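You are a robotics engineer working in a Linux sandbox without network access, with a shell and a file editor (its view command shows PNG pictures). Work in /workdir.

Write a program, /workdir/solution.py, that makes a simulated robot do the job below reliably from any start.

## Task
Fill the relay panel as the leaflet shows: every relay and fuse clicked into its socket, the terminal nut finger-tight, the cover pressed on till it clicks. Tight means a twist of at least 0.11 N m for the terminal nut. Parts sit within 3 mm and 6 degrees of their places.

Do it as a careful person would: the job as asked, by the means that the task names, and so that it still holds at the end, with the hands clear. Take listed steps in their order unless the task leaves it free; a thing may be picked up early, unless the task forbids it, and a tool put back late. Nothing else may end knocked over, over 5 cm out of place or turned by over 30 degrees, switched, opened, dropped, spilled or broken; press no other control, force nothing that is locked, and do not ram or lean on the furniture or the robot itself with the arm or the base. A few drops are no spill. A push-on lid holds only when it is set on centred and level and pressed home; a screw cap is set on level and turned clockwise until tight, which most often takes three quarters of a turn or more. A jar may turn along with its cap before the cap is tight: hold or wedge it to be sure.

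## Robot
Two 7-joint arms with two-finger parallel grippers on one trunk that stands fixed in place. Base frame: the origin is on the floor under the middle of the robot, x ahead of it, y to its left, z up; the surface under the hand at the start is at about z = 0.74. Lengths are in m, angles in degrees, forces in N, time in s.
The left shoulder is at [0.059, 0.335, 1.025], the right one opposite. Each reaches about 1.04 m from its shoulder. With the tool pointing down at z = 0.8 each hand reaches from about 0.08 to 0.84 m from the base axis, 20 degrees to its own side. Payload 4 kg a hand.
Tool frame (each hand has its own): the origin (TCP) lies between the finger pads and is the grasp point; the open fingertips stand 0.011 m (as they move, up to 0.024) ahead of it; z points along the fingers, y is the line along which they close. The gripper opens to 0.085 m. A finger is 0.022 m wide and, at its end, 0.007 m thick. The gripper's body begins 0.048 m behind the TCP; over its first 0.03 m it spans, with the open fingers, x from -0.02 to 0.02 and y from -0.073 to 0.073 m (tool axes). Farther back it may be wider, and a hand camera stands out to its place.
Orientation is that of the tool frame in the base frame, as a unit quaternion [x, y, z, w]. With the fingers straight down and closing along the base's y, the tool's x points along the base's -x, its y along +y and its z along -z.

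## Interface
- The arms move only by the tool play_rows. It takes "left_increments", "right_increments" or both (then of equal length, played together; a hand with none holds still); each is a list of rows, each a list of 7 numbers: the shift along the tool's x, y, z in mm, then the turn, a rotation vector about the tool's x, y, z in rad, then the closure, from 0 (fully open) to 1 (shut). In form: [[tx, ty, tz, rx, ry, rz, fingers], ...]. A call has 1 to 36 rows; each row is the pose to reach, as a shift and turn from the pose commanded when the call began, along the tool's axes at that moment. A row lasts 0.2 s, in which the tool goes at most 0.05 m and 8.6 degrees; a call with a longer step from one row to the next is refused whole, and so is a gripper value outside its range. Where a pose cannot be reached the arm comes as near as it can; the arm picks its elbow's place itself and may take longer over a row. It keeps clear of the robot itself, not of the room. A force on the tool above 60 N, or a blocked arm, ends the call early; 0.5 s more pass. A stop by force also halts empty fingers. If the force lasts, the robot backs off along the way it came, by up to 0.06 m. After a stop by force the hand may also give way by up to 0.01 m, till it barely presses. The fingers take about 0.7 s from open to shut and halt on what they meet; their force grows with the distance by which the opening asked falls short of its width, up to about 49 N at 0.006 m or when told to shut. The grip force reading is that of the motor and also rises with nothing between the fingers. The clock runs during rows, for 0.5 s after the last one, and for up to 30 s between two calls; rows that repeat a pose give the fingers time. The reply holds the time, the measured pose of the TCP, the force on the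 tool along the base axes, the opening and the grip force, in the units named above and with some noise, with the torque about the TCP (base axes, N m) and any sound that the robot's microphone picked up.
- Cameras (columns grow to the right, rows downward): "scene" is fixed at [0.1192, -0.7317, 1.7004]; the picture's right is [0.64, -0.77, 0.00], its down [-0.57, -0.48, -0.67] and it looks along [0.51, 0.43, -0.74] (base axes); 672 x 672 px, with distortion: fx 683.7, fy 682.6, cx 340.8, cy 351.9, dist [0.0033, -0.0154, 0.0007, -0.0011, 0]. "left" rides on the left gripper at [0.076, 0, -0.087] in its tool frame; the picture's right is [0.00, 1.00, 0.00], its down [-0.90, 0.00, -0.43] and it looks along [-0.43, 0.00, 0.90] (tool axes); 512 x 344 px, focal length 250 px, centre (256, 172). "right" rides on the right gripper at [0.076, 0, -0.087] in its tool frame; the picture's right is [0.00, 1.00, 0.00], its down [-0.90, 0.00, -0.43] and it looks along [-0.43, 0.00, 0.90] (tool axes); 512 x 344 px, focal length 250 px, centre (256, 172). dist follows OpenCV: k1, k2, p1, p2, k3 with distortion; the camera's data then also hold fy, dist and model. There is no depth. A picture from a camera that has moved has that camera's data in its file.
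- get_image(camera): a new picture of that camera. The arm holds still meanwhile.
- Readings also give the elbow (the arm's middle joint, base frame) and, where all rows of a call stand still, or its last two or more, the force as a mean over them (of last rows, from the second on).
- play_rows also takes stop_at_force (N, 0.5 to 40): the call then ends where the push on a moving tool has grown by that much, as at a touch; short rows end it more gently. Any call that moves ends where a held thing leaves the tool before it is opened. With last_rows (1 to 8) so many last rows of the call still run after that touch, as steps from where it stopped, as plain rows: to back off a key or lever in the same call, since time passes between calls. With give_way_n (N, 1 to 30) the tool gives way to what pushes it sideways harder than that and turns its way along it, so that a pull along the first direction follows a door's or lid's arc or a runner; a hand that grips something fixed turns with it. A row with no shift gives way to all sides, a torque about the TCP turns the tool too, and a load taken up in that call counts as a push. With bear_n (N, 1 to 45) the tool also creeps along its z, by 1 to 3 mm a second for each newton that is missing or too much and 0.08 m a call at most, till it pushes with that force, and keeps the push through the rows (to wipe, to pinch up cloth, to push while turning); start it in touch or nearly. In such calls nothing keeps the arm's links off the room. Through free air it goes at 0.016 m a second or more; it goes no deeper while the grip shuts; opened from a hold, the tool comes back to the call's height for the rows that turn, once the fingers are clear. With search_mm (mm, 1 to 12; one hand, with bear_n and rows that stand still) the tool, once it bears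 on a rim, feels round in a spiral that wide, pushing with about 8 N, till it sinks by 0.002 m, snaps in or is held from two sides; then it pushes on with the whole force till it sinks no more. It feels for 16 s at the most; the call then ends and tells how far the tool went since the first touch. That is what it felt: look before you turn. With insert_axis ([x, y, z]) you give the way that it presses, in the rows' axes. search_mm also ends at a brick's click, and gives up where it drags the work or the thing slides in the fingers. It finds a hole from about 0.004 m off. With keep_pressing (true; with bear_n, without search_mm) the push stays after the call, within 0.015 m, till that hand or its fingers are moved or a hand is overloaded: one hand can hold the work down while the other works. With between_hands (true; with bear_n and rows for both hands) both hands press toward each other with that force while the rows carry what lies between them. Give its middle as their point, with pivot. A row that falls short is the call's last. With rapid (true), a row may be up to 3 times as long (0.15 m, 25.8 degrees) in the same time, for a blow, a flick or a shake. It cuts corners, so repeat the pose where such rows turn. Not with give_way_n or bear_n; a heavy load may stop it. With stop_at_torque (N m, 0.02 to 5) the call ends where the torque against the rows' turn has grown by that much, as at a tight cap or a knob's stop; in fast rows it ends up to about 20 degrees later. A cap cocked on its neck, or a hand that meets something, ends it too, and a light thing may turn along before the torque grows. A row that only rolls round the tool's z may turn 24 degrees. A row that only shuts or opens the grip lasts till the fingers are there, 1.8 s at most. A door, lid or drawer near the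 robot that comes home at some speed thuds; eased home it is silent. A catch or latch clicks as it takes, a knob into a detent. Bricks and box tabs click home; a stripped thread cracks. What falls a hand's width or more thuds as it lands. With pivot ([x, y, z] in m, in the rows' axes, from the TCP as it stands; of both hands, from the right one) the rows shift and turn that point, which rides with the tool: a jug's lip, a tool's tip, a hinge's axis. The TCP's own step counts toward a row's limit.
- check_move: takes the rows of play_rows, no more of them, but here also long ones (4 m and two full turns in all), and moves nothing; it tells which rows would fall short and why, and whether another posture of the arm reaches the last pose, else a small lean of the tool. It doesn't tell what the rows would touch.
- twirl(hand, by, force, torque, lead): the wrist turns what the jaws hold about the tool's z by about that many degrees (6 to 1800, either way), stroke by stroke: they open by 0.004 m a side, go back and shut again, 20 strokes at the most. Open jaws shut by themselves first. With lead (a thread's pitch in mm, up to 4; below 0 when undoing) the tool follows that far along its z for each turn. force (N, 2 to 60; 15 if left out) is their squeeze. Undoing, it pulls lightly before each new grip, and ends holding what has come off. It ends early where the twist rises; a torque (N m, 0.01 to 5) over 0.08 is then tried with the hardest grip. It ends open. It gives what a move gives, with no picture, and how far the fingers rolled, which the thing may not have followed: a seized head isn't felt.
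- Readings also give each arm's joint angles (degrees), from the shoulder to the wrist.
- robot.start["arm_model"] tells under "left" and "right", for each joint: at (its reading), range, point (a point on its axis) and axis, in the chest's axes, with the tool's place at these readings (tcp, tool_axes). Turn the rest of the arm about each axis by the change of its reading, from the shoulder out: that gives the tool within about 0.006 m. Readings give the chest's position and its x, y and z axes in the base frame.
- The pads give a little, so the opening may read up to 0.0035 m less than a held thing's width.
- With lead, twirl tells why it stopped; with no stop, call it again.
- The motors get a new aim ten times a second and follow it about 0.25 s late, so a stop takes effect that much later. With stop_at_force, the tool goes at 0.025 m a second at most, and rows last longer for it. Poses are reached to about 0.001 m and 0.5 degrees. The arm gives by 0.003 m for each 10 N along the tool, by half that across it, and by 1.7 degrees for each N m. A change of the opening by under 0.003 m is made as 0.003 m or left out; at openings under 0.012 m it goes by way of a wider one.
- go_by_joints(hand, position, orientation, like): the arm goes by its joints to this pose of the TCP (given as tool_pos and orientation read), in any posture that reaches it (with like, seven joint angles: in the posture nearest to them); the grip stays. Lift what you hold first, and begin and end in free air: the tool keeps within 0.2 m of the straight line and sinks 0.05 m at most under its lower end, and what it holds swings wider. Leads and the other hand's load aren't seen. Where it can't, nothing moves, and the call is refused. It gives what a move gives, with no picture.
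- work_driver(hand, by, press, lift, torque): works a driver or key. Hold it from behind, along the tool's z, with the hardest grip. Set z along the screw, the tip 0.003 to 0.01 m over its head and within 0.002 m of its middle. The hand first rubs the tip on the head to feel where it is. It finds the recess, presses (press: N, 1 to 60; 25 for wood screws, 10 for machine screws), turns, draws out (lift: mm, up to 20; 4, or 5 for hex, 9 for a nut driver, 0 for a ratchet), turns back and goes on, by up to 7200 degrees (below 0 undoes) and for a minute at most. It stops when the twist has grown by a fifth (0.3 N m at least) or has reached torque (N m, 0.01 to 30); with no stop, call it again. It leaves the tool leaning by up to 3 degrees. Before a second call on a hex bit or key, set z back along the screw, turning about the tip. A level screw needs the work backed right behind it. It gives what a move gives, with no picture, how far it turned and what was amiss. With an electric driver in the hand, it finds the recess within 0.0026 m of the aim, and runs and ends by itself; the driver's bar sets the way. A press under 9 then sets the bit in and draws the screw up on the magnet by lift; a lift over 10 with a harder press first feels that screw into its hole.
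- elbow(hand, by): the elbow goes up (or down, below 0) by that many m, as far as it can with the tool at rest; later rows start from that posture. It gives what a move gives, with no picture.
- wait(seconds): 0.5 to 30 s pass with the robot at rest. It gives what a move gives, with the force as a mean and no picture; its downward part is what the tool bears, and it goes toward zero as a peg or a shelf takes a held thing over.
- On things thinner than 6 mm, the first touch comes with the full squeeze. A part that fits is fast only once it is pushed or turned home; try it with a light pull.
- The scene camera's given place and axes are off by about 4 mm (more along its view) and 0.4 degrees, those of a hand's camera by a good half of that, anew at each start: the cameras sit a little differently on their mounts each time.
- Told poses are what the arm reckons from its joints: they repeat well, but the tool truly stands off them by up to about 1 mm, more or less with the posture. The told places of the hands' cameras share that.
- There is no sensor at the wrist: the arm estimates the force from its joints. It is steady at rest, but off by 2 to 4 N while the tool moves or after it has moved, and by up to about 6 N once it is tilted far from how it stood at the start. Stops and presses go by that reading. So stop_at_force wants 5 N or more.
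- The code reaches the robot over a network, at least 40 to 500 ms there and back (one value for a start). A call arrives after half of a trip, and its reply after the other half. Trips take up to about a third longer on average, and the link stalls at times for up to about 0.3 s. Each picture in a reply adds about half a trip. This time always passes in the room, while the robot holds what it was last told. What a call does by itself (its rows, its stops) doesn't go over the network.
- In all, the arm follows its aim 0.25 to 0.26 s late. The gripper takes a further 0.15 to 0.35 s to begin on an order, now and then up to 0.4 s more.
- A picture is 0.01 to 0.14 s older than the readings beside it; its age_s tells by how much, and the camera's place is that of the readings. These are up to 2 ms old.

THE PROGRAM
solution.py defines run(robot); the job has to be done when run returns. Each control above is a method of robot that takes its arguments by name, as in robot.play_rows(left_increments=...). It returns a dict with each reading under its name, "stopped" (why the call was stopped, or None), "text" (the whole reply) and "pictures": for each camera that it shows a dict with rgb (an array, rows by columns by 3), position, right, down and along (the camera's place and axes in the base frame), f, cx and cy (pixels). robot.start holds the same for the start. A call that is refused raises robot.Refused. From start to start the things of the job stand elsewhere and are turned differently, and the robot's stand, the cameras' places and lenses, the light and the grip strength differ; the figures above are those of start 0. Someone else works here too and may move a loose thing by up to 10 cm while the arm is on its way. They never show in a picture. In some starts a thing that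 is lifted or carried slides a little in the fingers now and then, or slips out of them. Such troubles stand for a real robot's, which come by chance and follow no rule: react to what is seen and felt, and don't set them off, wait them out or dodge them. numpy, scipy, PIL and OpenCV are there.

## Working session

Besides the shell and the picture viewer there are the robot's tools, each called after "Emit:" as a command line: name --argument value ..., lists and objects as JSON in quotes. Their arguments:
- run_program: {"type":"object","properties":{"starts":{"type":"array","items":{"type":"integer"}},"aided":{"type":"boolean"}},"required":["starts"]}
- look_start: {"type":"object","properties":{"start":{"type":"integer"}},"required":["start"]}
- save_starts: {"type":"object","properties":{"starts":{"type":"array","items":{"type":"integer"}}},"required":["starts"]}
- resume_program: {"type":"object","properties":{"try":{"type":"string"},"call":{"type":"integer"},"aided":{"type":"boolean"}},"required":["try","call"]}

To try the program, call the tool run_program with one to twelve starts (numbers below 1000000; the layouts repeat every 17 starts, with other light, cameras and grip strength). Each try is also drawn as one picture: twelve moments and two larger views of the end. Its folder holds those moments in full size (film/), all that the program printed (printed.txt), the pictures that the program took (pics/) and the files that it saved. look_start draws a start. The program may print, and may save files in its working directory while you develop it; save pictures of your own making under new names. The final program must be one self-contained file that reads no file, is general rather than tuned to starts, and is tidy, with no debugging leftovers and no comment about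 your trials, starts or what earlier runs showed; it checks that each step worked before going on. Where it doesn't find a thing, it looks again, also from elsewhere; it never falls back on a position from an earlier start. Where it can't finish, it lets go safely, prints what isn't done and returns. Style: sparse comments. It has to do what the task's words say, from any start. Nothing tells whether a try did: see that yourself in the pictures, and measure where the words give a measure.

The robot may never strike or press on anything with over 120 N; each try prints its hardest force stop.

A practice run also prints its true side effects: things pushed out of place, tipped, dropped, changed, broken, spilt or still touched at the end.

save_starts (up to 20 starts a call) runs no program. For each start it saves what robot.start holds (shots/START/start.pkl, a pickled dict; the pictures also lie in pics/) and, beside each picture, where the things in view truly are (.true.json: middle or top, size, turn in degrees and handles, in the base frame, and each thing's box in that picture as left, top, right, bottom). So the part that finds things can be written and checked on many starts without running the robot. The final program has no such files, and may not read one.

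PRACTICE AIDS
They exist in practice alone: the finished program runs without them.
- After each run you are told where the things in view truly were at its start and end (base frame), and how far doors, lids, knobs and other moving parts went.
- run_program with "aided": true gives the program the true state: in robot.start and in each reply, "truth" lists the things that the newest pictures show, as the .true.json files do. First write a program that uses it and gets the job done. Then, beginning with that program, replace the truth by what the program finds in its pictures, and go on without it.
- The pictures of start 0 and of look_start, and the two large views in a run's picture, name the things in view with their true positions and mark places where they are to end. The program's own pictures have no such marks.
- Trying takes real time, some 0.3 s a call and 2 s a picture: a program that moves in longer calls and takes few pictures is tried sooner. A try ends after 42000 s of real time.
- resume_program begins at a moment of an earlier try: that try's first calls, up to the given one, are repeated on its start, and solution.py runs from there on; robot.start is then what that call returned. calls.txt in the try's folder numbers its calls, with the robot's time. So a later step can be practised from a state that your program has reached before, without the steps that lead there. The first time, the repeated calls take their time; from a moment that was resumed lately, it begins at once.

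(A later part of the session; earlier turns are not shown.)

```bash
cd /workdir && cat src/f_plan.py
```

```text
# ---------------------------------------------------------------- keeping clear

TABLE_TOP = (shift(z=TABLE), [box(3000, 3000, (-500, 0))])
HAND_POINTS = np.vstack([skin(b, 16 * MM) for b in HAND_BOXES])


class Solids:
    """Boxes to keep clear of, from a list of (pose, boxes)."""

    def __init__(self, things):
        boxes = [(T, b) for T, group in things for b in group]
        self.R = np.array([T[:3, :3] for T, _ in boxes])
        self.centre = np.array([apply(T, b.mean(0)) for T, b in boxes])
        self.half = np.array([(b[1] - b[0]) / 2 for _, b in boxes])

    def distances(self, points, which=slice(None)):
        over = np.abs((points - self.centre[which, None]) @ self.R[which]) - self.half[which, None]
        return np.linalg.norm(np.maximum(over, 0), axis=2) + np.minimum(over.max(2), 0)

    def clearance(self, points, most=0.03):
        middle = (points.min(0) + points.max(0)) / 2
        near = self.distances(middle[None])[:, 0] < np.linalg.norm(points - middle, axis=1).max() + most
        return min(most, self.distances(points, near).min()) if near.any() else most

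    def admit(self, T, width, tips=MM, rest=5 * MM, spare=0.0):
        """Whether a hand at this pose stays this far from the boxes, its fingertips taken wider by the spare."""
        pads, links = finger_points(round(width, 3), spare)
        return all(self.clearance(apply(T, points), margin + MM) >= margin
                   for points, margin in ((pads, tips), (links, (tips + rest) / 2), (HAND_POINTS, rest)))


@functools.lru_cache(None)
def finger_points(width, spare):
    boxes = finger_boxes(width)
    pads = [skin(b + np.array([[-1, -1, 0], [1, 1, 0]]) * spare, 4 * MM) for b in boxes[0::4] + boxes[1::4]]
    return np.vstack(pads), np.vstack([skin(b, 9 * MM) for b in boxes[2::4] + boxes[3::4]])


def hand(T, width):
    return T, HAND_BOXES + finger_boxes(width)


def is_clear(solids, arm, poses):
    """Whether a hand and its load pass through these poses; they may come near things only at the ends."""
    groups = [*finger_points(round(arm.width, 3), 0.0), HAND_POINTS]
    groups += [apply(arm.load.T, arm.load.kind.skin)] if arm.load else []
    rooms = (min(solids.clearance(apply(T, points)) for points in groups) for T in [poses[0], poses[-1], *poses[1:-1]])
    first, last = next(rooms), next(rooms)
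    way = np.cumsum([np.dot(gap(A, B), (1, MM)) for A, B in zip(poses, poses[1:])])
    needed = np.minimum(0.02, np.minimum(first + 0.15 * way, last + 0.15 * (way[-1] - way))) - 2 * MM
    return all(room >= max(need, min(first, last, 2 * MM) - MM) for room, need in zip(rooms, needed))


def straight(A, B):
    return [A, *between(A, B, 0.015)]


def joint_path(arm, start, end):
    """The poses of a move by the joints, or None if it sags or strays."""
    count = max(2, math.ceil(np.abs(end - start).max() / 0.05))
    poses = [arm.forward(q)[0] for q in np.linspace(start, end, count + 1)]
    places = np.array([T[:3, 3] for T in poses])
    strays = np.linalg.norm(places - np.linspace(places[0], places[-1], count + 1), axis=1).max() > 0.18
    return None if strays or places[:, 2].min() < places[[0, -1], 2].min() - 0.04 else poses


def raised(T, height):
    rise = max(0.0, height - T[2, 3])
    return shift(-rise * ramp(T[0, 3], 0.55, 0.8) * 0.6, 0, rise) @ T


def sighting(eye, yaw, lean=0.0, toward=0.0):
    """The pose of a hand that points down, but for a lean, with its camera at this place."""
    R = Rotation.from_rotvec(np.cross(heading(toward), UP) * math.radians(lean)).as_matrix() @ axes(-UP, heading(yaw))
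    return pose(R, np.array(eye) - R @ CAMERA_AT)


def survey_poses(arm):
    s = arm.sign
    return [sighting((x, s * y, z), s * yaw, lean, s * toward) for x, y, z, yaw, lean, toward in [
        (0.40, 0.40, 1.08, -170, 0, 0), (0.38, 0.12, 1.08, -170, 0, 0), (0.56, 0.05, 1.05, -150, 25, 0),
        (0.58, 0.36, 1.07, -170, 25, 0), (0.56, 0.42, 1.08, -90, 0, 0), (0.56, 0.22, 1.08, -90, 0, 0),
        (0.56, 0.02, 1.08, -90, 0, 0), (0.52, 0.08, 1.08, 0, 0, 0), (0.54, 0.40, 1.08, 0, 0, 0),
        (0.58, 0.36, 1.08, 90, 0, 0), (0.56, 0.14, 1.0, 90, 0, 0)]]


def viewpoints(arm, hover, point, solids, width, count=2, scale=1.0):
    """Poses near a hover pose from which the hand's camera sees a point from other sides."""
    q, options, chosen = arm.solve(hover), [], [hover]
    for x, y, z in itertools.product((0, -40, -75), (-70, -35, 0, 35, 70), (0, -35)):
        T = hover @ shift(x * scale * MM, y * scale * MM, z * MM)
        T[2, 3] = max(T[2, 3], hover[2, 3] - 0.01)
        eye = apply(T, CAMERA_AT)
        ray = (point - eye) @ T[:3, :3] @ CAMERA_AXES
        if ((np.abs(ray[:2]) < ray[2] * np.array([0.8, 0.52])).all() and solids.admit(T, width, 0.015, 0.012)
                and solids.clearance(np.linspace(point, eye, 20)[2:]) > 0 and arm.solve(T, q) is not None):
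            options.append(T)
    for _ in range(min(count, len(options))):
        chosen.append(max(options, key=lambda T: min(angle(*(apply(A, CAMERA_AT) - point for A in (T, C))) for C in chosen)))
    return chosen[::-1]


# ---------------------------------------------------------------- grips

STATION = np.array([0.46, 0.0, TABLE + 0.07])
HOVER = 70 * MM
DRAG_COST = 9.5
# how far each finger stands off the part, the spare room around it, and what so tight a fit costs
ROOM = [(8 * MM, 2.5 * MM, 0.0), (5 * MM, 1.5 * MM, 0.5), (3 * MM, 0.5 * MM, 1.3), (2 * MM, 0.0, 2.2)]


@dataclass(eq=False)
class Grip:
    """A tool pose in a part's frame, and what it is for: "seat", "pass" to the other hand, or "move".

    With a pull it is no grip but a place for the shut fingertips: "low" or "high" behind the part, or on its "top"."""
    F: np.ndarray
    width: float
    purpose: str
    cost: float = 0.0
    opening: float = OPEN
    arm: Arm = None
    pull: np.ndarray = None


def jaw_frames(kind):
    """Frames at the part's middle whose y is a line that the jaws can close along, with the width there."""
    size = kind.body[1] - kind.body[0]
    yaws = (0, 45, 90, 135) if kind is NUT else (0, 90)
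    return [(shift(*kind.middle) @ turn("z", yaw), size[0 if yaw else 1]) for yaw in yaws]


def squared(part, width, slack=0.0):
    """A part's pose in the tool frame once jaws at this opening have centred it; None if it cannot be that wide."""
    frames = [A for A, size in jaw_frames(part.kind)
              if -2.5 * MM < width - size < 2 * MM + slack and abs((part.T @ A)[1, 1]) > 0.7]
    if not frames:
        return None
    A = max(frames, key=lambda A: abs((part.T @ A)[1, 1]))
    J = part.T @ A
    R = Rotation.align_vectors([[0, np.sign(J[1, 1]), 0]], [J[:3, 1]])[0].as_matrix()
    return pose(R @ J[:3, :3], J[:3, 3] * (1, 0, 1)) @ inv(shift(*NUT.middle) if part.kind is NUT else A)


def pad_area(kind, F, width):
    """How much of the part's body lies between the pads, in square mm."""
    local = apply(inv(F), kind.filling)
    inside = (np.abs(local[:, 0]) < 11 * MM) & (local[:, 2] < tip(width) - 1.5 * MM)
    return inside.mean() * np.prod(kind.body[1] - kind.body[0]) / width / MM ** 2


def top_grips(kind, yaws):
    """Grips from the top by which a part can be seated, the straightest first."""
    hold, reach = {FUSE: (14, 9), RELAY: (18, 8), NUT: (14, 6)}[kind]
    for pitch, yaw in itertools.product((0,) if kind is NUT else (0, 4, -4, 8, -8, 12, -12, 17, -17, 22, -22), yaws):
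        width = 2 * kind.body[1, 0 if yaw % 180 else 1]
        beyond = (reach - 9 * math.sin(math.radians(abs(pitch)))) * MM
        F = shift(z=hold * MM) @ turn("z", yaw) @ turn("y", pitch) @ DOWN @ shift(z=beyond - tip(width))
        yield Grip(F, width, "seat", (pitch / 10) ** 2)


def side_grips(part):
    """All grips from roughly above, with their costs."""
    kind, grips = part.kind, []
    tipped = max(0, angle(part.T[:3, 2], UP) - 50)
    for frame, width in jaw_frames(kind):
        passable = kind is not NUT and width > 20 * MM
        slant = 90 - angle((part.T @ frame)[:3, 1], UP)
        for pitch, share in itertools.product(range(-180, 180, 10), (0, 0.5, 1)):
            skew = share * slant
            if abs(skew) > 35 or (share and abs(skew) < 4):
                continue
            A = frame @ turn("y", pitch) @ DOWN
            A = min((A @ turn("x", s * skew) for s in (1, -1)), key=lambda B: abs((part.T @ B)[2, 1]))
            lean = angle((part.T @ A)[:3, 2], -UP)
            if lean > 56:
                continue
            blades = -np.sign(A[2, 0]) if abs(A[2, 0]) > 0.3 else 0
            passing = passable and abs(pitch) >= 80 and abs(skew) < 9
            for side, depth in itertools.product((-5, 0, 5), (9, 6, 4, 2.5, 1, -0.5, -2, -4)):
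                F = A @ shift(side * MM, 0, depth * MM - tip(width))
                area = pad_area(kind, F, width)
                if area < 18:
                    continue
                cost = (lean / 32) ** 2 + 65 / area + (skew / 11) ** 2 + 0.02 * abs(depth - 6)
                cost += (kind is NUT) * max(0, abs(pitch) - tipped) / 12
                cost += 0.05 * abs(side - 5 * blades) + ((abs(pitch) - 95) / 70) ** 2 if passing else 0.03 * abs(side)
                for flip in (0, 180):
                    turned = F @ turn("z", flip)
                    grips.append(Grip(turned, width, "pass" if passing else "move", cost + 0.8 * (passing and turned[2, 0] > 0.3)))
    return grips


def seating(arm, F, width, seat, solids):
    """The tool pose that puts a part so held on its seat, or None."""
    options = []
    for flip in (0, 180) if angle(F[:3, 2], -UP) < 28 else ():
        T = seat @ turn("z", flip) @ F
        q = arm.solve(shift(z=0.05) @ T)
        if q is not None and abs(q[6]) < 2.8 and solids.admit(T, width + 4 * MM, 0.5 * MM):
            options.append((abs(q[6]) + 0.5 * abs(q[6] - arm.q[6]), T))
    return min(options, key=lambda option: option[0])[1] if options else None


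def meeting(solids, *poses):
    """Poses of hands that point at the origin, moved to the lowest point over the station where they have room."""
    for rise in np.arange(0, 0.13, 0.02):
        placed = [shift(*STATION + rise * UP) @ T @ shift(z=-20 * MM) for T in poses]
        if all(solids.admit(T, 0.05, 0.035, 0.02) for T in placed):
            break
    return placed


def presenting(arm, F, solids):
    """The pose in which a hand with this grip offers the part's top to the other hand."""
    apart = np.clip(angle(F[:3, 2], -UP), 80, 150)
    lean = turn("x", -arm.sign * apart / 2)
    T = max((lean @ turn("z", yaw) @ DOWN for yaw in (90, -90)), key=lambda T: (T @ inv(F))[:3, 2] @ (0, -arm.sign, 1))
    return meeting(solids, T, inv(lean) @ DOWN)[0]


def taking(arm, part, giver, seat, solids):
    """The grip by which an arm takes a part from the giver's hand (pose, opening) and can seat it, or None."""
    closing = (inv(part.T) @ giver[0])[:3, 1]
    yaws = (0, 180) if abs(closing[0]) > abs(closing[1]) else (90, 270)
    if part.kind is FUSE and yaws != (0, 180):
        return None
    other = Solids([hand(*giver)])
    for grip in top_grips(part.kind, yaws):
        grip.opening = grip.width + 16 * MM
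        for shallower in (0, 3 * MM, 6 * MM):
            F = grip.F @ shift(z=-shallower)
            T = part.T @ F
            if not (other.admit(T, grip.opening, 1.8 * MM, 3 * MM) and other.admit(T, grip.width, 1.8 * MM, 3 * MM)):
                continue
            q, grip.F = arm.solve(T), F
            if (q is not None and abs(q[6]) < 2.6 and arm.solve(T @ shift(z=-0.05)) is not None
                    and solids.admit(T, grip.opening) and seating(arm, F, grip.width, seat, solids) is not None):
                return grip
            break
    return None


def reachable(grip, part, arm, solids):
    """Fills in the arm and the widest opening with which it gets to this grip; False if there is none."""
    T = part.T @ grip.F
    if not arm.in_range(T) or not solids.admit(T, grip.width, 1.2 * MM):
        return False
    for stand_off, spare, cost in ROOM:
        opening = grip.width + 2 * stand_off
        if all(solids.admit(T @ shift(z=-back), opening, 1.2 * MM, spare=spare) for back in (0, 0.02, 0.045, HOVER)):
            q = arm.solve(T)
            if q is None or abs(q[6]) > 2.85 or arm.solve(T @ shift(z=-HOVER), q) is None:
                return False
            grip.arm, grip.opening, grip.cost = arm, opening, grip.cost + cost
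            return True
    return False


def times_tried(T, poses):
    return sum(np.linalg.norm(A[:3, 3] - T[:3, 3]) < 0.02 and abs(np.sum(A[:3, 1:3] * T[:3, 1:3], 0)).min() > 0.94
               for A in poses)


def choose_grip(arms, part, seat, solids, failed=()):
    """The best grip on a loose part on its way to a seat (None: just out of the way), or None."""
    kind, extra = part.kind, {}
    from_top = list(top_grips(kind, {FUSE: (0, 180), RELAY: (0, 90, 180, 270), NUT: range(0, 360, 45)}[kind]))
    for arm in arms:
        seats = (g.cost for g in from_top if seat is not None and seating(arm, g.F, g.width, seat, solids) is not None)
        extra[arm] = min(next(seats, np.inf), 9)
    options = []
    for arm, other in (arms, arms[::-1]):
        far = np.linalg.norm((part.at - arm.shoulder)[:2]) + 30 * max(0.0, -arm.sign * part.at[1] - 0.2)
        for grip in side_grips(part):
            options.append(replace(grip, purpose="move", arm=arm, cost=grip.cost + far + 4.5))
            if grip.purpose == "pass" and extra[other] < 9:
                options.append(replace(grip, arm=arm, cost=grip.cost + far + extra[other]))
        if extra[arm] < 9 and part.T[2, 2] > 0.6:
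            options += [replace(grip, arm=arm, cost=grip.cost + far) for grip in from_top]
    for grip in options:
        T = part.T @ grip.F
        grip.cost += 0.07 * (3 - np.sum(grip.arm.aim[:3, :3] * T[:3, :3]))
        grip.cost += 2 * times_tried(T, failed)
    best = None
    for grip in sorted(options, key=lambda grip: grip.cost):
        if best and grip.cost >= best.cost:
            break
        if not reachable(grip, part, grip.arm, solids) or (best and grip.cost >= best.cost):
            continue
        if grip.purpose == "seat" and kind is not NUT and seating(grip.arm, grip.F, grip.width, seat, solids) is None:
            continue
        if grip.purpose == "pass":
            T = presenting(grip.arm, grip.F, solids)
            held = replace(part, T=T @ inv(grip.F))
            if grip.arm.solve(T) is None or not taking(arms[arms[0] is grip.arm], held, (T, grip.width), seat, solids):
                continue
        best = grip
    return best


def pulls(part, things, yaw):
    """Shifts that slide a part to a place with more room or nearer to the robot, the best first."""
    points, options = apply(part.T, part.kind.skin) + 3 * MM * UP, []
    least = min(things.clearance(points), 2 * MM) - MM
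    for direction, length in itertools.product(range(0, 360, 30), (0.025, 0.045, 0.08, 0.13)):
        pull = heading(yaw + direction) * length
        x, y, _ = end = part.at + pull
        if 0.3 < x < max(0.79, part.at[0]) and all(things.clearance(points + share * pull) > least
                                                   for share in np.linspace(0.1, 1, 10)):
            room = min(things.distances(end[None]).min(), 0.05)
            options.append((room - 0.12 * length - 0.5 * max(0, x - 0.73) - 0.5 * max(0, abs(y) - 0.4), pull))
    return [pull for _, pull in sorted(options, key=lambda option: -option[0])]


def dragging(arms, part, pull, levels, solids, failed):
    """The way to move a part by a pull with the shut fingertips at one of these levels, or None."""
    points, way = apply(part.T, part.kind.tips), unit(pull)
    low, top = np.sort(apply(part.T, corners(part.kind.body))[:, 2])[[0, -1]]
    heights = {"low": low + 3 * MM, "high": top - 4.5 * MM, "top": top}
    for lean, level, aside, arm, yaw in itertools.product(range(0, 51, 10), levels, (0, 30, -30), arms, (90, -90, 0, 180)):
        T = sighting(part.at, bearing(pull) + yaw, lean, bearing(part.at - arm.shoulder) + aside)
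        tips = rectangle(11, 7, tip(0) / MM) @ T[:3, :3].T
        T[:3, 3] = np.r_[part.at[:2], heights[level]] - tips[tips[:, 2] < tips[:, 2].min() + 2 * MM].mean(0)
        if level != "top":
            pads = apply(T, finger_points(0.0, 0.0)[0])
            T[:3, 3] -= way * ((pads[pads[:, 2] < top + 2 * MM] @ way).max() - (points @ way).min() + 2.5 * MM)
        path = [*(shift(*share * pull) @ T for share in np.linspace(0, 1, 6)), T @ shift(z=-0.03), T @ shift(z=-HOVER)]
        if times_tried(T, failed) or not all(arm.in_range(A) and solids.admit(A, 0.0, 1.5 * MM) for A in path):
            continue
        q = arm.solve(T)
        if q is not None and abs(q[6]) < 2.6 and all(arm.solve(A, q) is not None for A in path):
            return Grip(inv(part.T) @ T, 0.0, level, DRAG_COST, 0.0, arm, pull)
    return None


def resting(arm, spot, solids):
    """The tool pose that lets the hand's load rest at a spot, lying flat (the nut: standing), or None."""
    part = arm.load
    axis = part.T[:3, 2]
    if part.kind is NUT:
        up = axis if axis[2] < -0.4 else np.cross(axis, (0, 1, 0)) * -np.sign(axis[0] + 1e-9)
    else:
        faces = part.T[:3, :2].T if part.kind is RELAY else part.T[:3, 1:2].T
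        up = min(np.r_[faces, -faces], key=lambda face: face[2])
    lean = math.radians(min(angle(up, -UP), 50))
    up = math.sin(lean) * unit(up * (1, 1, 0)) - math.cos(lean) * UP
    points = np.vstack([apply(part.T, part.kind.tips), HAND_POINTS,
                        *(corners(b) for width in (arm.span, arm.span + 0.012) for b in finger_boxes(width))])
    options = []
    for yaw in range(0, 360, 30):
        T = turn("z", yaw) @ pose(axes(up, (0, 1, 0.1)).T)
        T[:3, 3] = spot - apply(T, part.at) * (1, 1, 0) + (1.5 * MM - apply(T, points)[:, 2].min()) * UP
        q = arm.solve(T)
        if q is not None and arm.solve(shift(z=0.05) @ T, q) is not None and solids.admit(T, arm.span + 0.012, 0.0, MM):
            options.append((np.abs(q - arm.q).max() + 0.5 * abs(q[6]), T))
    return min(options, key=lambda option: option[0])[1] if options else None


def cover_grip(arms, cover, seat, solids):
    """A grip on the cover's handle: straight, to seat it, or else askew, to move it nearer. None if there is none."""
    width = 2 * COVER.body[1, 1]
    for skew, pitch in sorted(itertools.product(range(-30, 31, 6), range(-30, 31, 6)), key=lambda a: 6 * abs(a[0]) + abs(a[1])):
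        options = []
        for arm, flip in itertools.product(arms, (0, 180)):
            height = 57 * MM + 0.011 * abs(math.sin(math.radians(pitch))) + 0.026 * abs(math.sin(math.radians(skew)))
            F = shift(z=height) @ turn("z", flip) @ turn("y", pitch) @ turn("x", skew) @ DOWN @ shift(z=-tip(width))
            T = cover.T @ F
            q = arm.solve(T)
            if q is None or abs(q[6]) > 2.85 or arm.solve(T @ shift(z=-0.1), q) is None or not solids.admit(T, 0.04, 0.0):
                continue
            seats = not skew and seating(arm, F, width, seat, solids) is not None
            cost = 10 * (not seats) + 3 * np.linalg.norm(cover.at - arm.shoulder) + 0.2 * abs(q[6])
            options.append(Grip(F, width, "seat" if seats else "move", cost, 0.04, arm))
        if options:
            return min(options, key=lambda grip: grip.cost)
    return None
```

```bash
cd /workdir && cat src/g_bench.py src/h_job.py
```

```text
# ---------------------------------------------------------------- what is known of the table

STOCK = Counter((kind, colour) for step in STEPS[:-1] for kind, colour, _ in step)
LEAST_QUALITY = {"grey": 0.04, "black": 0.17}


class Bench:
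    def __init__(self):
        self.panel = self.tray = self.leaflet = self.cover = self.tray_place = None
        self.loose, self.seated, self.ruled_out = [], [], []

    def fixtures(self, but=None):
        things = [(self.panel, PANEL_BOXES), (self.tray, TRAY_BOXES)]
        if self.leaflet is not None:
            things.append((self.leaflet @ LEAFLET_FACE, LEAFLET_BOXES))
        things += [(part.T, part.kind.boxes) for part in (*self.seated, self.cover) if part and part is not but]
        return [(T, boxes) for T, boxes in things if T is not None]

    def things(self, but=None):
        return self.fixtures(but) + [(part.T, part.kind.boxes) for part in self.loose if part is not but]

    def solids(self, but=None, more=()):
        walls = [] if self.panel is None else [(shift(*self.panel[:3, 3]), WALLS)]
        return Solids([TABLE_TOP, *walls, *self.things(but), *more])

    def missing(self):
        return STOCK - Counter((part.kind, part.colour) for part in self.loose + self.seated)

    def of_sort(self, kind, colour):
        return [part for part in self.loose if (part.kind, part.colour) == (kind, colour)]

    def find_fixtures(self, views, cameras):
        """Finds the large things in views from all over the table, and blocks them out of these views."""
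        self.tray = self.leaflet = self.cover = None
        if self.panel is None:
            found = [search_flat(views, probes, range(-30, 31, 2)) for probes in (PANEL_PROBES, TRAY_PROBES)]
            if found[0][1] < 0.35:
                raise Trouble("the panel is not to be seen")
            shapes, poses = zip(*((shape, T) for shape, (T, score) in zip((PANEL, TRAY), found) if score > 0.35))
            radii = (6, 6, 5, 5, 4, 4, 3, 3, 2, 2, 2, 1.5, 1.5, 1.5)
            self.panel = adjust(views, shapes, poses, (5, 5, 0, 0, 0, 2), radii, cameras)[0]
        self.block_out(views)
        self.tray = find_flat(views, TRAY, TRAY_PROBES, range(-44, 45, 2), 0.5)
        self.tray_place = self.tray if self.tray_place is None else self.tray_place
        self.block_out(views)
        self.leaflet = find_flat(views, LEAFLET, LEAFLET_PROBES, range(-44, 45, 2), 0.5)
        self.find_cover(views)
        self.block_out(views)

    def find_cover(self, views):
        T = find_flat(views, COVER.whole, COVER_PROBES, range(0, 180, 4), 0.6)
        self.cover = None if T is None else Part(COVER, "black", T)

    def update_cover(self, views):
        """Measures the cover by its handle; tells whether that is still there, and if not, looks for it."""
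        fit = Fit(views, "black", self.cover.at)
        self.cover.T = fit.settle(COVER.bare, self.cover.T, (6, 6, 1.5, 0.5, 0.5, 4), (3 * MM, MM, 0))
        if fit.quality(COVER.bare, self.cover.T) > 0.35:
            return True
        self.find_cover(views)
        return False

    def block_out(self, views, but=None):
        for view, (T, boxes) in itertools.product(views, self.fixtures(but)):
            view.block(T, boxes)

    def over_panel(self, point):
        return (np.abs(apply(inv(self.panel), point)[:2]) < PANEL_BOXES[1][1, :2]).all()

    def on_tray(self, point):
        return self.tray is not None and (np.abs(apply(inv(self.tray), point)[:2]) < TRAY_BOXES[0][1, :2] + 0.01).all()

    def harmless(self, part, pull):
        """As much of a pull on a part as would leave the tray near its place if that came along; or None."""
        if not self.on_tray(part.at):
            return pull
        pull = unit(pull) * min(np.linalg.norm(pull), 0.035)
        return pull if np.linalg.norm((self.tray - self.tray_place)[:3, 3] + pull) < 0.042 else None

    def credible(self, part):
        """Whether a part shows clearly enough, and can be where it seems to be."""
        inside = self.solids(part).distances(apply(part.T, part.kind.filling[::7])).min(0) < -MM
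        like_socket = part.colour in LEAST_QUALITY and self.over_panel(part.at)
        return (part.quality > (0.28 if like_socket else LEAST_QUALITY.get(part.colour, 0.25)) and inside.mean() < 0.25
                and part.at[0] > 0.235 and abs(part.at[1] - self.panel[1, 3]) < 0.64)

    def discover(self, views):
        """Looks in these views for the parts whose places are not known."""
        found = []
        for colour in sorted({colour for _, colour in self.missing()}):
            known = [part.at for part in self.loose if part.colour == colour]
            known += [at for at, shade in self.ruled_out if shade == colour]
            for near, merit in spots(views, colour)[:8]:
                seeing = best_views(views, near, 6)
                if len(seeing) > 1 and all(np.linalg.norm((near - at)[:2]) > 12 * MM for at in known):
                    part = max((fit_part(seeing, kind, colour, near) for kind in KINDS[colour]), key=lambda p: p.quality)
                    found.append((part.quality + 0.5 * merit - 0.2 * self.over_panel(part.at), part))
        for _, part in sorted(found, key=lambda entry: -entry[0]):
            if (part.kind, part.colour) in self.missing() and self.credible(part):
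                self.loose.append(part)

    def update(self, views, around):
        """Measures the loose parts around a point anew, and forgets those that are no longer there."""
        for part in [part for part in self.loose if np.linalg.norm(part.at - around) < 0.09]:
            seeing = best_views(views, part.at, 6)
            if len(seeing) < 2:
                continue
            before = part.at
            new = fit_part(seeing, part.kind, part.colour, before)
            part.T, part.quality = new.T, new.quality
            if not self.credible(part):
                self.loose.remove(part)
                self.ruled_out.append((before, part.colour))
        self.discover(views)

    def free_spot(self):
        """A place on the table within easy reach of both hands, with room around it."""
        grid = np.array([(x, y, TABLE) for x in np.arange(0.39, 0.53, 0.015) for y in np.arange(-0.4, 0.4, 0.015)])
        room = Solids(self.things()).distances(grid).min(0)
        return grid[np.argmax(np.minimum(room, 0.08) - 0.08 * np.linalg.norm((grid - STATION)[:, :2], axis=1))]


# ---------------------------------------------------------------- moving and looking

class Worker:
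    def __init__(self, robot):
        self.rig, self.bench = Rig(robot), Bench()
        self.random = np.random.default_rng(1)

    def solids(self, arm, but=None):
        """All that an arm has to keep clear of, the other hand included."""
        other = self.rig.other(arm)
        load = [(other.T @ other.load.T, other.load.kind.boxes)] if other.load else []
        return self.bench.solids(but, [hand(other.T, other.width), *load])

    def travel(self, arm, T, detour=True):
        """Goes to a pose by the lowest way that is clear."""
        rig, solids = self.rig, self.solids(arm)
        near = np.less(gap(arm.aim, T), (0.2, 25)).all() and arm.solve(T, arm.q) is not None
        if near and is_clear(solids, arm, straight(arm.aim, T)):
            with suppress(Refusal):
                return rig.move(arm, T)
        goal = arm.solve(T)
        if goal is None:
            raise Trouble(f"a pose is out of the {arm.side} arm's reach")
        for height in (0, 0.84, 0.87, 0.9, 0.93, 0.97, 1.02, 1.09):
            start, end = raised(arm.aim, height), raised(T, height)
            q0, q1 = arm.solve(start, arm.q) if height else arm.q, arm.solve(end, goal)
            path = q0 is not None and q1 is not None and joint_path(arm, q0, q1)
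            if path and is_clear(solids, arm, straight(arm.aim, start) + path + straight(end, T)):
                self.note(height=height) if height > 0.88 and arm.load else None  # dev
                try:
                    rig.move(arm, start)
                    rig.swing(arm, end, q1)
                except Refusal:
                    continue
                return rig.move(arm, T)
        self.note(detour=np.round(T[:3, 3], 2))  # dev
        if not detour:
            raise Trouble(f"the {arm.side} arm finds no clear way")
        self.travel(arm, downward((0.44, arm.sign * 0.25, 0.88 if arm.load else 1.0), bearing(T[:3, 0])), False)
        return self.travel(arm, T, False)

    def park(self, arm):
        place = np.array([0.29, arm.sign * 0.48, 1.02])
        if np.linalg.norm(arm.T[:3, 3] - place) > 0.03:
            q = arm.solve(downward(place, 0))
            q[6] = np.clip(0, arm.q[6] - 1, arm.q[6] + 1)
            self.travel(arm, arm.forward(q)[0])

    def go(self, arm, T):
        self.park(self.rig.other(arm))
        self.travel(arm, T)

    def develop(self, arm, shot):
        picture, hands = shot
        view = View(picture, arm.camera)
        for T, boxes in hands:
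            view.block(T, boxes)
        return view

    def look(self, arm, but=None):
        view = self.develop(arm, self.rig.shoot(arm))
        self.bench.block_out([view], but)
        return view

    def look_around(self, arm, hover, point, width, but=None, **spread):
        """Views of a point from several sides; the hand ends at the hover pose."""
        views = []
        self.park(self.rig.other(arm))
        for T in viewpoints(arm, hover, point, self.solids(arm), width, **spread):
            self.travel(arm, T)
            self.rig.grip(arm, width)
            views.append(self.look(arm, but))
        return views

    def survey(self):
        """Looks over the whole table with both hands' cameras, from other places each time."""
        rig, bench, views = self.rig, self.bench, []
        offset = self.random.uniform(-1, 1, 3) * (0.04, 0.05, 0.02) * (rig.arms[0].camera is not None)
        for arm in rig.arms[::-1]:
            shots = []
            rig.grip(arm, OPEN)
            for T in survey_poses(arm):
                if arm.solve(shift(*offset) @ T) is not None:
                    self.go(arm, shift(*offset) @ T)
                    shots.append(rig.shoot(arm))
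            arm.camera = arm.camera or Camera(table_colour([picture for picture, _ in shots]))
            views += [self.develop(arm, shot) for shot in shots]
        bench.find_fixtures(views, [arm.camera for arm in rig.arms])
        bench.loose = []
        bench.discover(views)

    def search_near(self, point):
        """Looks for missing parts around a point."""
        arm = min(self.rig.arms, key=lambda arm: np.linalg.norm(arm.shoulder - point))
        point = np.array([np.clip(point[0], 0.38, 0.72), np.clip(point[1], -0.55, 0.55), TABLE])
        for yaw in (0, -90 * arm.sign):
            missing = self.bench.missing()
            views = self.look_around(arm, downward(point + 0.17 * UP, yaw), point, OPEN, count=3, scale=1.5)
            self.bench.discover(views)
            if self.bench.missing() != missing:
                return

    def search_cover(self, lost):
        """Looks for the cover under the place where it left the hand."""
        arm = min(self.rig.arms, key=lambda arm: np.linalg.norm(arm.T[:3, 3] - lost.at))
        self.rig.grip(arm, 0.04)
        self.rig.line(arm, raised(arm.aim, 1.0))
        hover = downward(np.r_[lost.at[:2] - self.random.uniform((0.06, -0.03), (0.12, 0.03)), 0.98], 180)
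        cover = fit_cover(self.look_around(arm, hover, lost.at - 0.04 * UP, 0.04, count=3, scale=1.5), lost.T)
        self.note(cover=cover.at, quality=cover.quality, tilt=angle(cover.T[:3, 2], UP))  # dev
        self.bench.cover = cover if cover.quality > 0.3 else None

    def look_at_load(self, arm, holder):
        """A view by an arm's camera, placed in the frame of the tool that holds a load."""
        view = self.look(arm)
        view.told = inv(holder.T) @ view.told
        return view

    def measure_load(self, arm, views, spread):
        part = arm.load
        T, part.quality = fit_load(views, part, spread)
        T = squared(replace(part, T=T), arm.span)
        part.T = part.T if T is None else T
```

```bash
cd /workdir && cat src/i_steps.py
```

```text
# ---------------------------------------------------------------- the job

class Job(Worker):
    def __init__(self, robot):
        super().__init__(robot)
        self.failed, self.dragged = [], []
        self.measured = self.doubted = False
        self.cover_place = None

    @contextmanager
    def trying(self, T):
        """Notes a grip that went wrong, so that another is chosen next time."""
        try:
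            yield
        except Trouble:
            self.failed.append(T)
            raise

    def reach_for(self, arm, T, name):
        self.rig.move(arm, T @ shift(z=-0.03), 0.02)
        if self.rig.feel(arm, T) > 2.5 * MM:
            raise Trouble(f"the fingers met something on their way to the {name}")

    def close_on(self, arm, part, slack=0.0):
        """Shuts the fingers on a part, and takes it as the load if the opening fits it."""
        self.rig.grip(arm, 0)
        load = replace(part, T=inv(arm.T) @ part.T)
        load.T = squared(load, arm.width, slack)
        if load.T is None:
            raise Trouble(f"the fingers did not get the {part.name} (opening {arm.width / MM:.0f} mm)")
        arm.load, arm.span = load, arm.width - slack / 2

    def lift(self, arm, way):
        name = arm.load.name
        if self.rig.feel(arm, shift(*way) @ arm.aim, 5 * MM, 15) > 8 * MM:
            self.rig.release(arm, 5 * MM)
            raise Trouble(f"the {name} does not come free")

    def plan(self, part, seat):
        """The best grip on a loose part, or else the way to drag it to where it can be gripped; or None."""
        arms, bench, solids = self.rig.arms, self.bench, self.bench.solids(part)

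        def frees(pull):
            grip = choose_grip(arms, replace(part, T=shift(*pull) @ part.T), seat, solids, self.failed)
            return grip and grip.cost < DRAG_COST

        grip = choose_grip(arms, part, seat, solids, self.failed)
        if grip is not None and grip.cost < DRAG_COST:
            return grip
        ways = pulls(part, Solids(bench.things(part)), bearing(bench.tray[:3, 0]) if bench.on_tray(part.at) else 0)[:10]
        for way in itertools.chain(filter(frees, ways), ways):
            tried = [level for at, pull, level in self.dragged if np.linalg.norm(part.at - at) < 0.012 and angle(way, pull) < 20]
            levels, pull = [level for level in ("low", "high", "top") if level not in tried], bench.harmless(part, way)
            if pull is not None and (drag := dragging(arms, part, pull, levels, solids, self.failed)):
                return drag
        return grip

    def size_up(self, part, grip, seat):
        """Measures a part from near, and gives the grip that suits it as it lies."""
        for _ in range(3):
            arm, T, before = grip.arm, part.T @ grip.F, part.at
            with self.trying(T):
                self.bench.update(self.look_around(arm, T @ shift(z=-HOVER), before, grip.opening), before)
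            if part not in self.bench.loose:
                self.rig.lost = part
                raise Trouble(f"the {part.name} is not where it was seen")
            grip = self.plan(part, seat)
            if grip is None:
                raise Trouble(f"there is no room to grip the {part.name}")
            if grip.arm is arm and np.linalg.norm(part.at - before) < 0.015:
                break
        return grip

    def drag(self, part, grip):
        """Slides a part along with the shut fingertips; it has then to be found anew."""
        rig, arm, T = self.rig, grip.arm, part.T @ grip.F
        self.dragged.append((part.at, grip.pull, grip.purpose))
        if grip.purpose == "top":
            self.reach_for(arm, shift(z=6 * MM) @ T, part.name)
            if rig.feel(arm, shift(z=-6 * MM) @ T, MM, 6) < 1.5 * MM:
                raise Trouble(f"the fingertips did not meet the {part.name}")
            rig.move(arm, shift(z=-3 * MM) @ arm.aim)
        else:
            self.reach_for(arm, T, part.name)
        rig.feel(arm, shift(*grip.pull) @ arm.aim, 4 * MM, 12)
        rig.line(arm, shift(*0.015 * UP - 2 * MM * unit(grip.pull)) @ arm.aim, 0.01)
        self.bench.loose.remove(part)
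        rig.lost = replace(part, T=shift(*grip.pull * 0.7) @ part.T)

    def take(self, part, grip):
        self.reach_for(grip.arm, part.T @ grip.F, part.name)
        self.close_on(grip.arm, part)
        self.bench.loose.remove(part)
        self.lift(grip.arm, 0.02 * (part.T[:3, 2] if part.T[2, 2] > 0.9 else UP))

    def pick(self, part, grip, seat):
        rig, bench = self.rig, self.bench
        grip = self.size_up(part, grip, seat)
        arm, T = grip.arm, part.T @ grip.F
        with self.trying(T):
            self.go(arm, T @ shift(z=-HOVER))
            rig.grip(arm, grip.opening)
            try:
                with rig.visiting(arm, grip.opening):
                    (self.take if grip.pull is None else self.drag)(part, grip)
            except Trouble:
                rig.lost = part
                bench.update(self.look_around(arm, T @ shift(z=-HOVER - 0.03), part.at, grip.opening), part.at)
                raise
        self.measured = grip.purpose == "seat"
        if grip.purpose == "move":
            self.lay_down(arm)
        elif grip.pull is not None and bench.on_tray(part.at):
            self.survey()

    def lay_down(self, arm):
        rig, bench, part = self.rig, self.bench, arm.load
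        if part.kind is COVER:
            T = seating(arm, inv(part.T), arm.span, self.cover_place, bench.solids())
        else:
            T = resting(arm, bench.free_spot(), bench.solids())
        if T is None:
            raise Trouble(f"there is no place to put the {part.name} down")
        self.go(arm, shift(z=0.04) @ T)
        with rig.visiting(arm):
            rig.move(arm, shift(z=0.02) @ T, 0.02)
            rig.feel(arm, T, 1.5 * MM, 6)
            part.T = arm.T @ part.T
            if part.kind is COVER:
                bench.cover = part
            else:
                bench.loose.append(part)
            rig.release(arm, 0.012)

    def locate(self, kind, colour):
        """The loose parts of this sort. It first looks for what has gone astray, and all over the table if need be."""
        bench, lost, self.rig.lost = self.bench, self.rig.lost, None
        if lost and (lost.kind, lost.colour) in bench.missing():
            self.search_near(lost.at)
        if not bench.of_sort(kind, colour):
            self.survey()
        if not bench.of_sort(kind, colour):
            bench.ruled_out = []
            raise Stuck(f"no {Part(kind, colour, None).name} is to be seen")
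        return bench.of_sort(kind, colour)

    def fetch(self, kind, colour, seat):
        """Picks up such a part, or else does what brings that nearer."""
        parts = self.locate(kind, colour)
        if plans := [(grip, part) for part in parts if (grip := self.plan(part, seat))]:
            grip, part = min(plans, key=lambda p: p[0].cost - 2 * p[1].quality - 5 * self.bench.over_panel(p[1].at))
            return self.pick(part, grip, seat)
        pairs = [(np.linalg.norm(part.at - other.at), other) for part in parts for other in self.bench.loose]
        for distance, other in sorted(pairs, key=lambda pair: pair[0]):
            if 0 < distance < 0.06 and (grip := self.plan(other, None)):
                return self.pick(other, grip, None)
        self.failed, self.dragged = [], []
        self.bench.loose = [part for part in self.bench.loose if part not in parts]
        raise Stuck(f"the {parts[0].name} cannot be gripped")

    def hand_over(self, giver, seat):
        """The other hand takes the part by its top."""
        rig, taker = self.rig, self.rig.other(giver)

        def choose():
            part = replace(giver.load, T=giver.T @ giver.load.T)
            grip = taking(taker, part, (giver.T, giver.span), seat, self.bench.solids())
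            if grip is None:
                raise Trouble(f"the {part.name} cannot be handed over as it is held")
            return part, grip, part.T @ grip.F

        self.go(giver, presenting(giver, inv(giver.load.T), self.bench.solids()))
        views = [self.look_at_load(giver, giver)]
        part, grip, T = choose()
        for stand in (T @ shift(-0.045, 0, -0.07), T @ shift(0.02, 0, -0.055)):
            if taker.solve(stand) is not None:
                self.travel(taker, stand)
                rig.grip(taker, grip.opening)
                views.append(self.look_at_load(taker, giver))
        self.measure_load(giver, views, (1, 1, 2.5))
        part, grip, T = choose()
        self.travel(taker, T @ shift(z=-0.045))
        rig.grip(taker, grip.opening)
        with rig.visiting(taker, grip.opening):
            self.reach_for(taker, T, part.name)
            self.close_on(taker, part, 4 * MM)
            try:
                rig.release(giver, 0.018)
            finally:
                rig.move(giver, giver.aim @ shift(z=-0.06), 0.02)
            taker.span = taker.width
            self.measure_load(taker, [self.look_at_load(arm, taker) for arm in (giver, taker)], (1, 2, 1.5))
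        self.measured = True

    def examine(self, arm):
        """Measures a load that is held by its top; a small one is shown to the other hand's camera as well."""
        other, lookers = self.rig.other(arm), [arm]
        if arm.load.kind is not COVER:
            T, eye = meeting(self.bench.solids(), turn("x", -arm.sign * 45) @ downward((0, 0, 0), 0),
                             turn("x", arm.sign * 45) @ downward((0, 0, 0), -90 * arm.sign) @ shift(z=-0.065))
            self.go(arm, T)
            self.travel(other, eye)
            self.rig.grip(other, 0.05)
            lookers.append(other)
        self.measure_load(arm, [self.look_at_load(each, arm) for each in lookers], (3, 3, 6))
        self.measured = True

    def line_up(self, arm, place):
        """Hovers with the load over its place on the panel; gives the tool pose at which it sits there."""
        bench, part = self.bench, arm.load
        T = seating(arm, inv(part.T), arm.span, bench.panel @ place, bench.solids())
        self.go(arm, shift(z=0.065 if part.kind is COVER else 0.05) @ T)
        view = self.look_at_load(arm, arm)
        seen = fit_load([view], part, (1, 1, 2), False)[0]
        pixels = [view.project(apply(A, corners(part.kind.body)))[0] for A in (part.T, seen)]
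        moved = np.linalg.norm(pixels[1] - pixels[0], axis=1).mean()
        self.note(moved=moved, by=untwist(seen @ inv(part.T)) * (1e3, 1e3, 1e3, 57, 57, 57) if part.kind is COVER else 0)  # dev
        self.doubted = moved > 4.5 and not self.doubted
        if self.doubted:
            self.measured = False
            raise Trouble(f"the {part.name} has slid in the fingers")
        view.block(part.T, [grown(b, 2 * MM) for b in part.kind.boxes])
        view.told = arm.T @ view.told
        panel, = adjust([view], [PANEL], [bench.panel], (1.5, 1.5, 0, 0, 0, 0.2), (4, 3, 2, 2, 1.5, 1.5))
        return panel @ inv(bench.panel) @ T

    def lower(self, arm, T, least, most):
        """Lowers the load toward its seat till it touches, which has to be between these heights over it."""
        self.rig.move(arm, shift(z=most + 0.01) @ T, 0.02)
        self.rig.move(arm, shift(z=most + MM) @ T, 5 * MM)
        height = self.rig.feel(arm, T, MM, 6)
        if not least <= height < most:
            raise Trouble(f"the {arm.load.name} does not stand right on its place")
        return height

    def insert(self, arm, place):
        """Presses a relay or fuse into its socket till it clicks."""
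        rig, part = self.rig, arm.load
        T = self.line_up(arm, place)
        self.measured, rig.sounds = False, ""
        with rig.visiting(arm):
            self.lower(arm, T, 0, 0.0145)
            rig.wiggle_in(arm)
            if not rig.clicked() and arm.T[2, 3] - T[2, 3] < 7 * MM:
                rig.shove(arm)
            if not rig.clicked():
                raise Trouble(f"the {part.name} did not click into its socket")
            self.bench.seated.append(replace(part, T=self.bench.panel @ place))
            rig.release(arm, 7 * MM if part.kind is FUSE else 4 * MM)
            rig.move(arm, shift(z=0.03) @ arm.aim, 0.015)

    def screw_on(self, arm, place):
        """Sets the nut on its stud and turns it tight, in eighths of a turn since fuses stand next to it."""
        rig, part = self.rig, arm.load
        T = self.line_up(arm, place)
        self.measured = False
        with rig.visiting(arm):
            height = self.lower(arm, T, 4 * MM, 0.013)
            start, arm.load = arm.aim.copy(), None

            def stroke(depth, degrees):
                rig.move(arm, start @ shift(z=np.clip(depth, 0, height)) @ turn("z", max(0, -degrees)))
                return rig.twirl(arm, degrees)

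            depth, tight = 0.0, 0
            while tight < 2 and depth < height + 3 * MM:
                tight = tight + 1 if stroke(depth, 45) else 0
                depth += LEAD / 8
            self.note(height=height, depth=depth)  # dev
            if tight < 2 or depth < height - 2.5 * MM:
                for back in np.arange(min(depth, height), -MM, -LEAD / 8):
                    stroke(back, -45)
                self.close_on(arm, replace(part, T=arm.T @ part.T))
                self.lift(arm, 0.02 * UP)
                raise Trouble("the nut did not run down its thread")
            self.bench.seated.append(replace(part, T=self.bench.panel @ place))
            rig.move(arm, shift(z=0.03) @ arm.aim, 0.015)

    def fetch_cover(self, seat):
        """Takes the cover by its handle; from too far away it is first drawn nearer."""
        rig, bench = self.rig, self.bench
        if bench.cover is None and rig.lost and rig.lost.kind is COVER:
            self.search_cover(rig.lost)
        if bench.cover is None:
            self.survey()
        for looked in (False, True):
            cover = bench.cover
            grip = cover and cover_grip(rig.arms, cover, seat, bench.solids())
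            if grip is None:
                bench.cover = None
                raise Stuck("the cover is out of sight or out of reach")
            arm, T = grip.arm, cover.T @ grip.F
            if not looked and not bench.update_cover(self.look_around(arm, T @ shift(z=-0.1), cover.at, grip.opening, cover)):
                raise Trouble("the cover is not where it was seen")
        self.go(arm, T @ shift(z=-0.05))
        rig.grip(arm, grip.opening)
        with rig.visiting(arm, grip.opening):
            self.reach_for(arm, T, "cover")
            if grip.purpose == "seat":
                self.close_on(arm, cover)
                bench.cover, self.measured = None, True
                if self.cover_place is None:
                    self.cover_place = cover.T
                self.lift(arm, 0.04 * UP)
            else:
                rig.grip(arm, 0.022)
                rig.feel(arm, shift(*0.08 * unit((STATION - cover.at) * (1, 0.2, 0))) @ T, 5 * MM, 12)
                cover.T = arm.T @ inv(grip.F)
                rig.grip(arm, grip.opening)
                rig.move(arm, shift(z=0.04) @ arm.aim, 0.01)

    def press_on(self, arm, place):
        """Sets the cover on the panel and presses it home."""
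        rig, part = self.rig, arm.load
        T = self.line_up(arm, place)
        rig.sounds = ""
        with rig.visiting(arm):
            if self.lower(arm, T, 0, 0.02) > 4.5 * MM:
                rig.wiggle_in(arm)
            if not rig.clicked() and arm.T[2, 3] - T[2, 3] < 5 * MM:
                rig.shove(arm)
            if not rig.clicked():
                raise Trouble("the cover did not click on")
            self.bench.seated.append(replace(part, T=self.bench.panel @ place))
            rig.release(arm, 0.03)

    def fit(self, kind, colour, place):
        """Takes such a part step by step to its place on the panel; tells whether it got there."""
        rig, bench, count, setbacks = self.rig, self.bench, len(self.bench.seated), 0
        seat = bench.panel @ place
        for _ in range(16):
            arm = rig.holder()
            try:
                if arm is None:
                    setbacks = 0
                    self.fetch_cover(seat) if kind is COVER else self.fetch(kind, colour, seat)
                elif setbacks > 2 or (arm.load.kind, arm.load.colour) != (kind, colour):
                    self.lay_down(arm)
                elif seating(arm, inv(arm.load.T), arm.span, seat, bench.solids()) is not None:
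                    if not self.measured:
                        self.examine(arm)
                    else:
                        {NUT: self.screw_on, COVER: self.press_on}.get(kind, self.insert)(arm, place)
                elif kind in (NUT, COVER) or angle(arm.load.T[:3, 2], -UP) < 60:
                    self.lay_down(arm)
                else:
                    self.hand_over(arm, seat)
            except Trouble as trouble:
                print(f"Setback: {trouble}.")
                setbacks += 1
                if isinstance(trouble, Stuck):
                    break
            if len(bench.seated) > count:
                return True
        return False

    def insist(self, action, *arguments):
        for _ in range(3):
            try:
                return action(*arguments)
            except Trouble as trouble:
                print(f"Setback: {trouble}.")

    def work(self):
        steps = [list(step) for step in STEPS]
        self.insist(self.survey)
        for step in steps if self.bench.panel is not None else ():
            for _ in range(3):
                step[:] = [item for item in step if not self.fit(*item)]
            if step:
                break
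        self.insist(lambda: self.rig.holder() and self.lay_down(self.rig.holder()))
        for arm in self.rig.arms:
            self.insist(self.park, arm)
        undone = [Part(kind, colour, None).name for step in steps for kind, colour, _ in step]
        print(f"Not done: {', '.join(undone)}." if undone else "All parts are in, the nut is tight and the cover is on.")


def run(robot):
    Job(robot).work()
```

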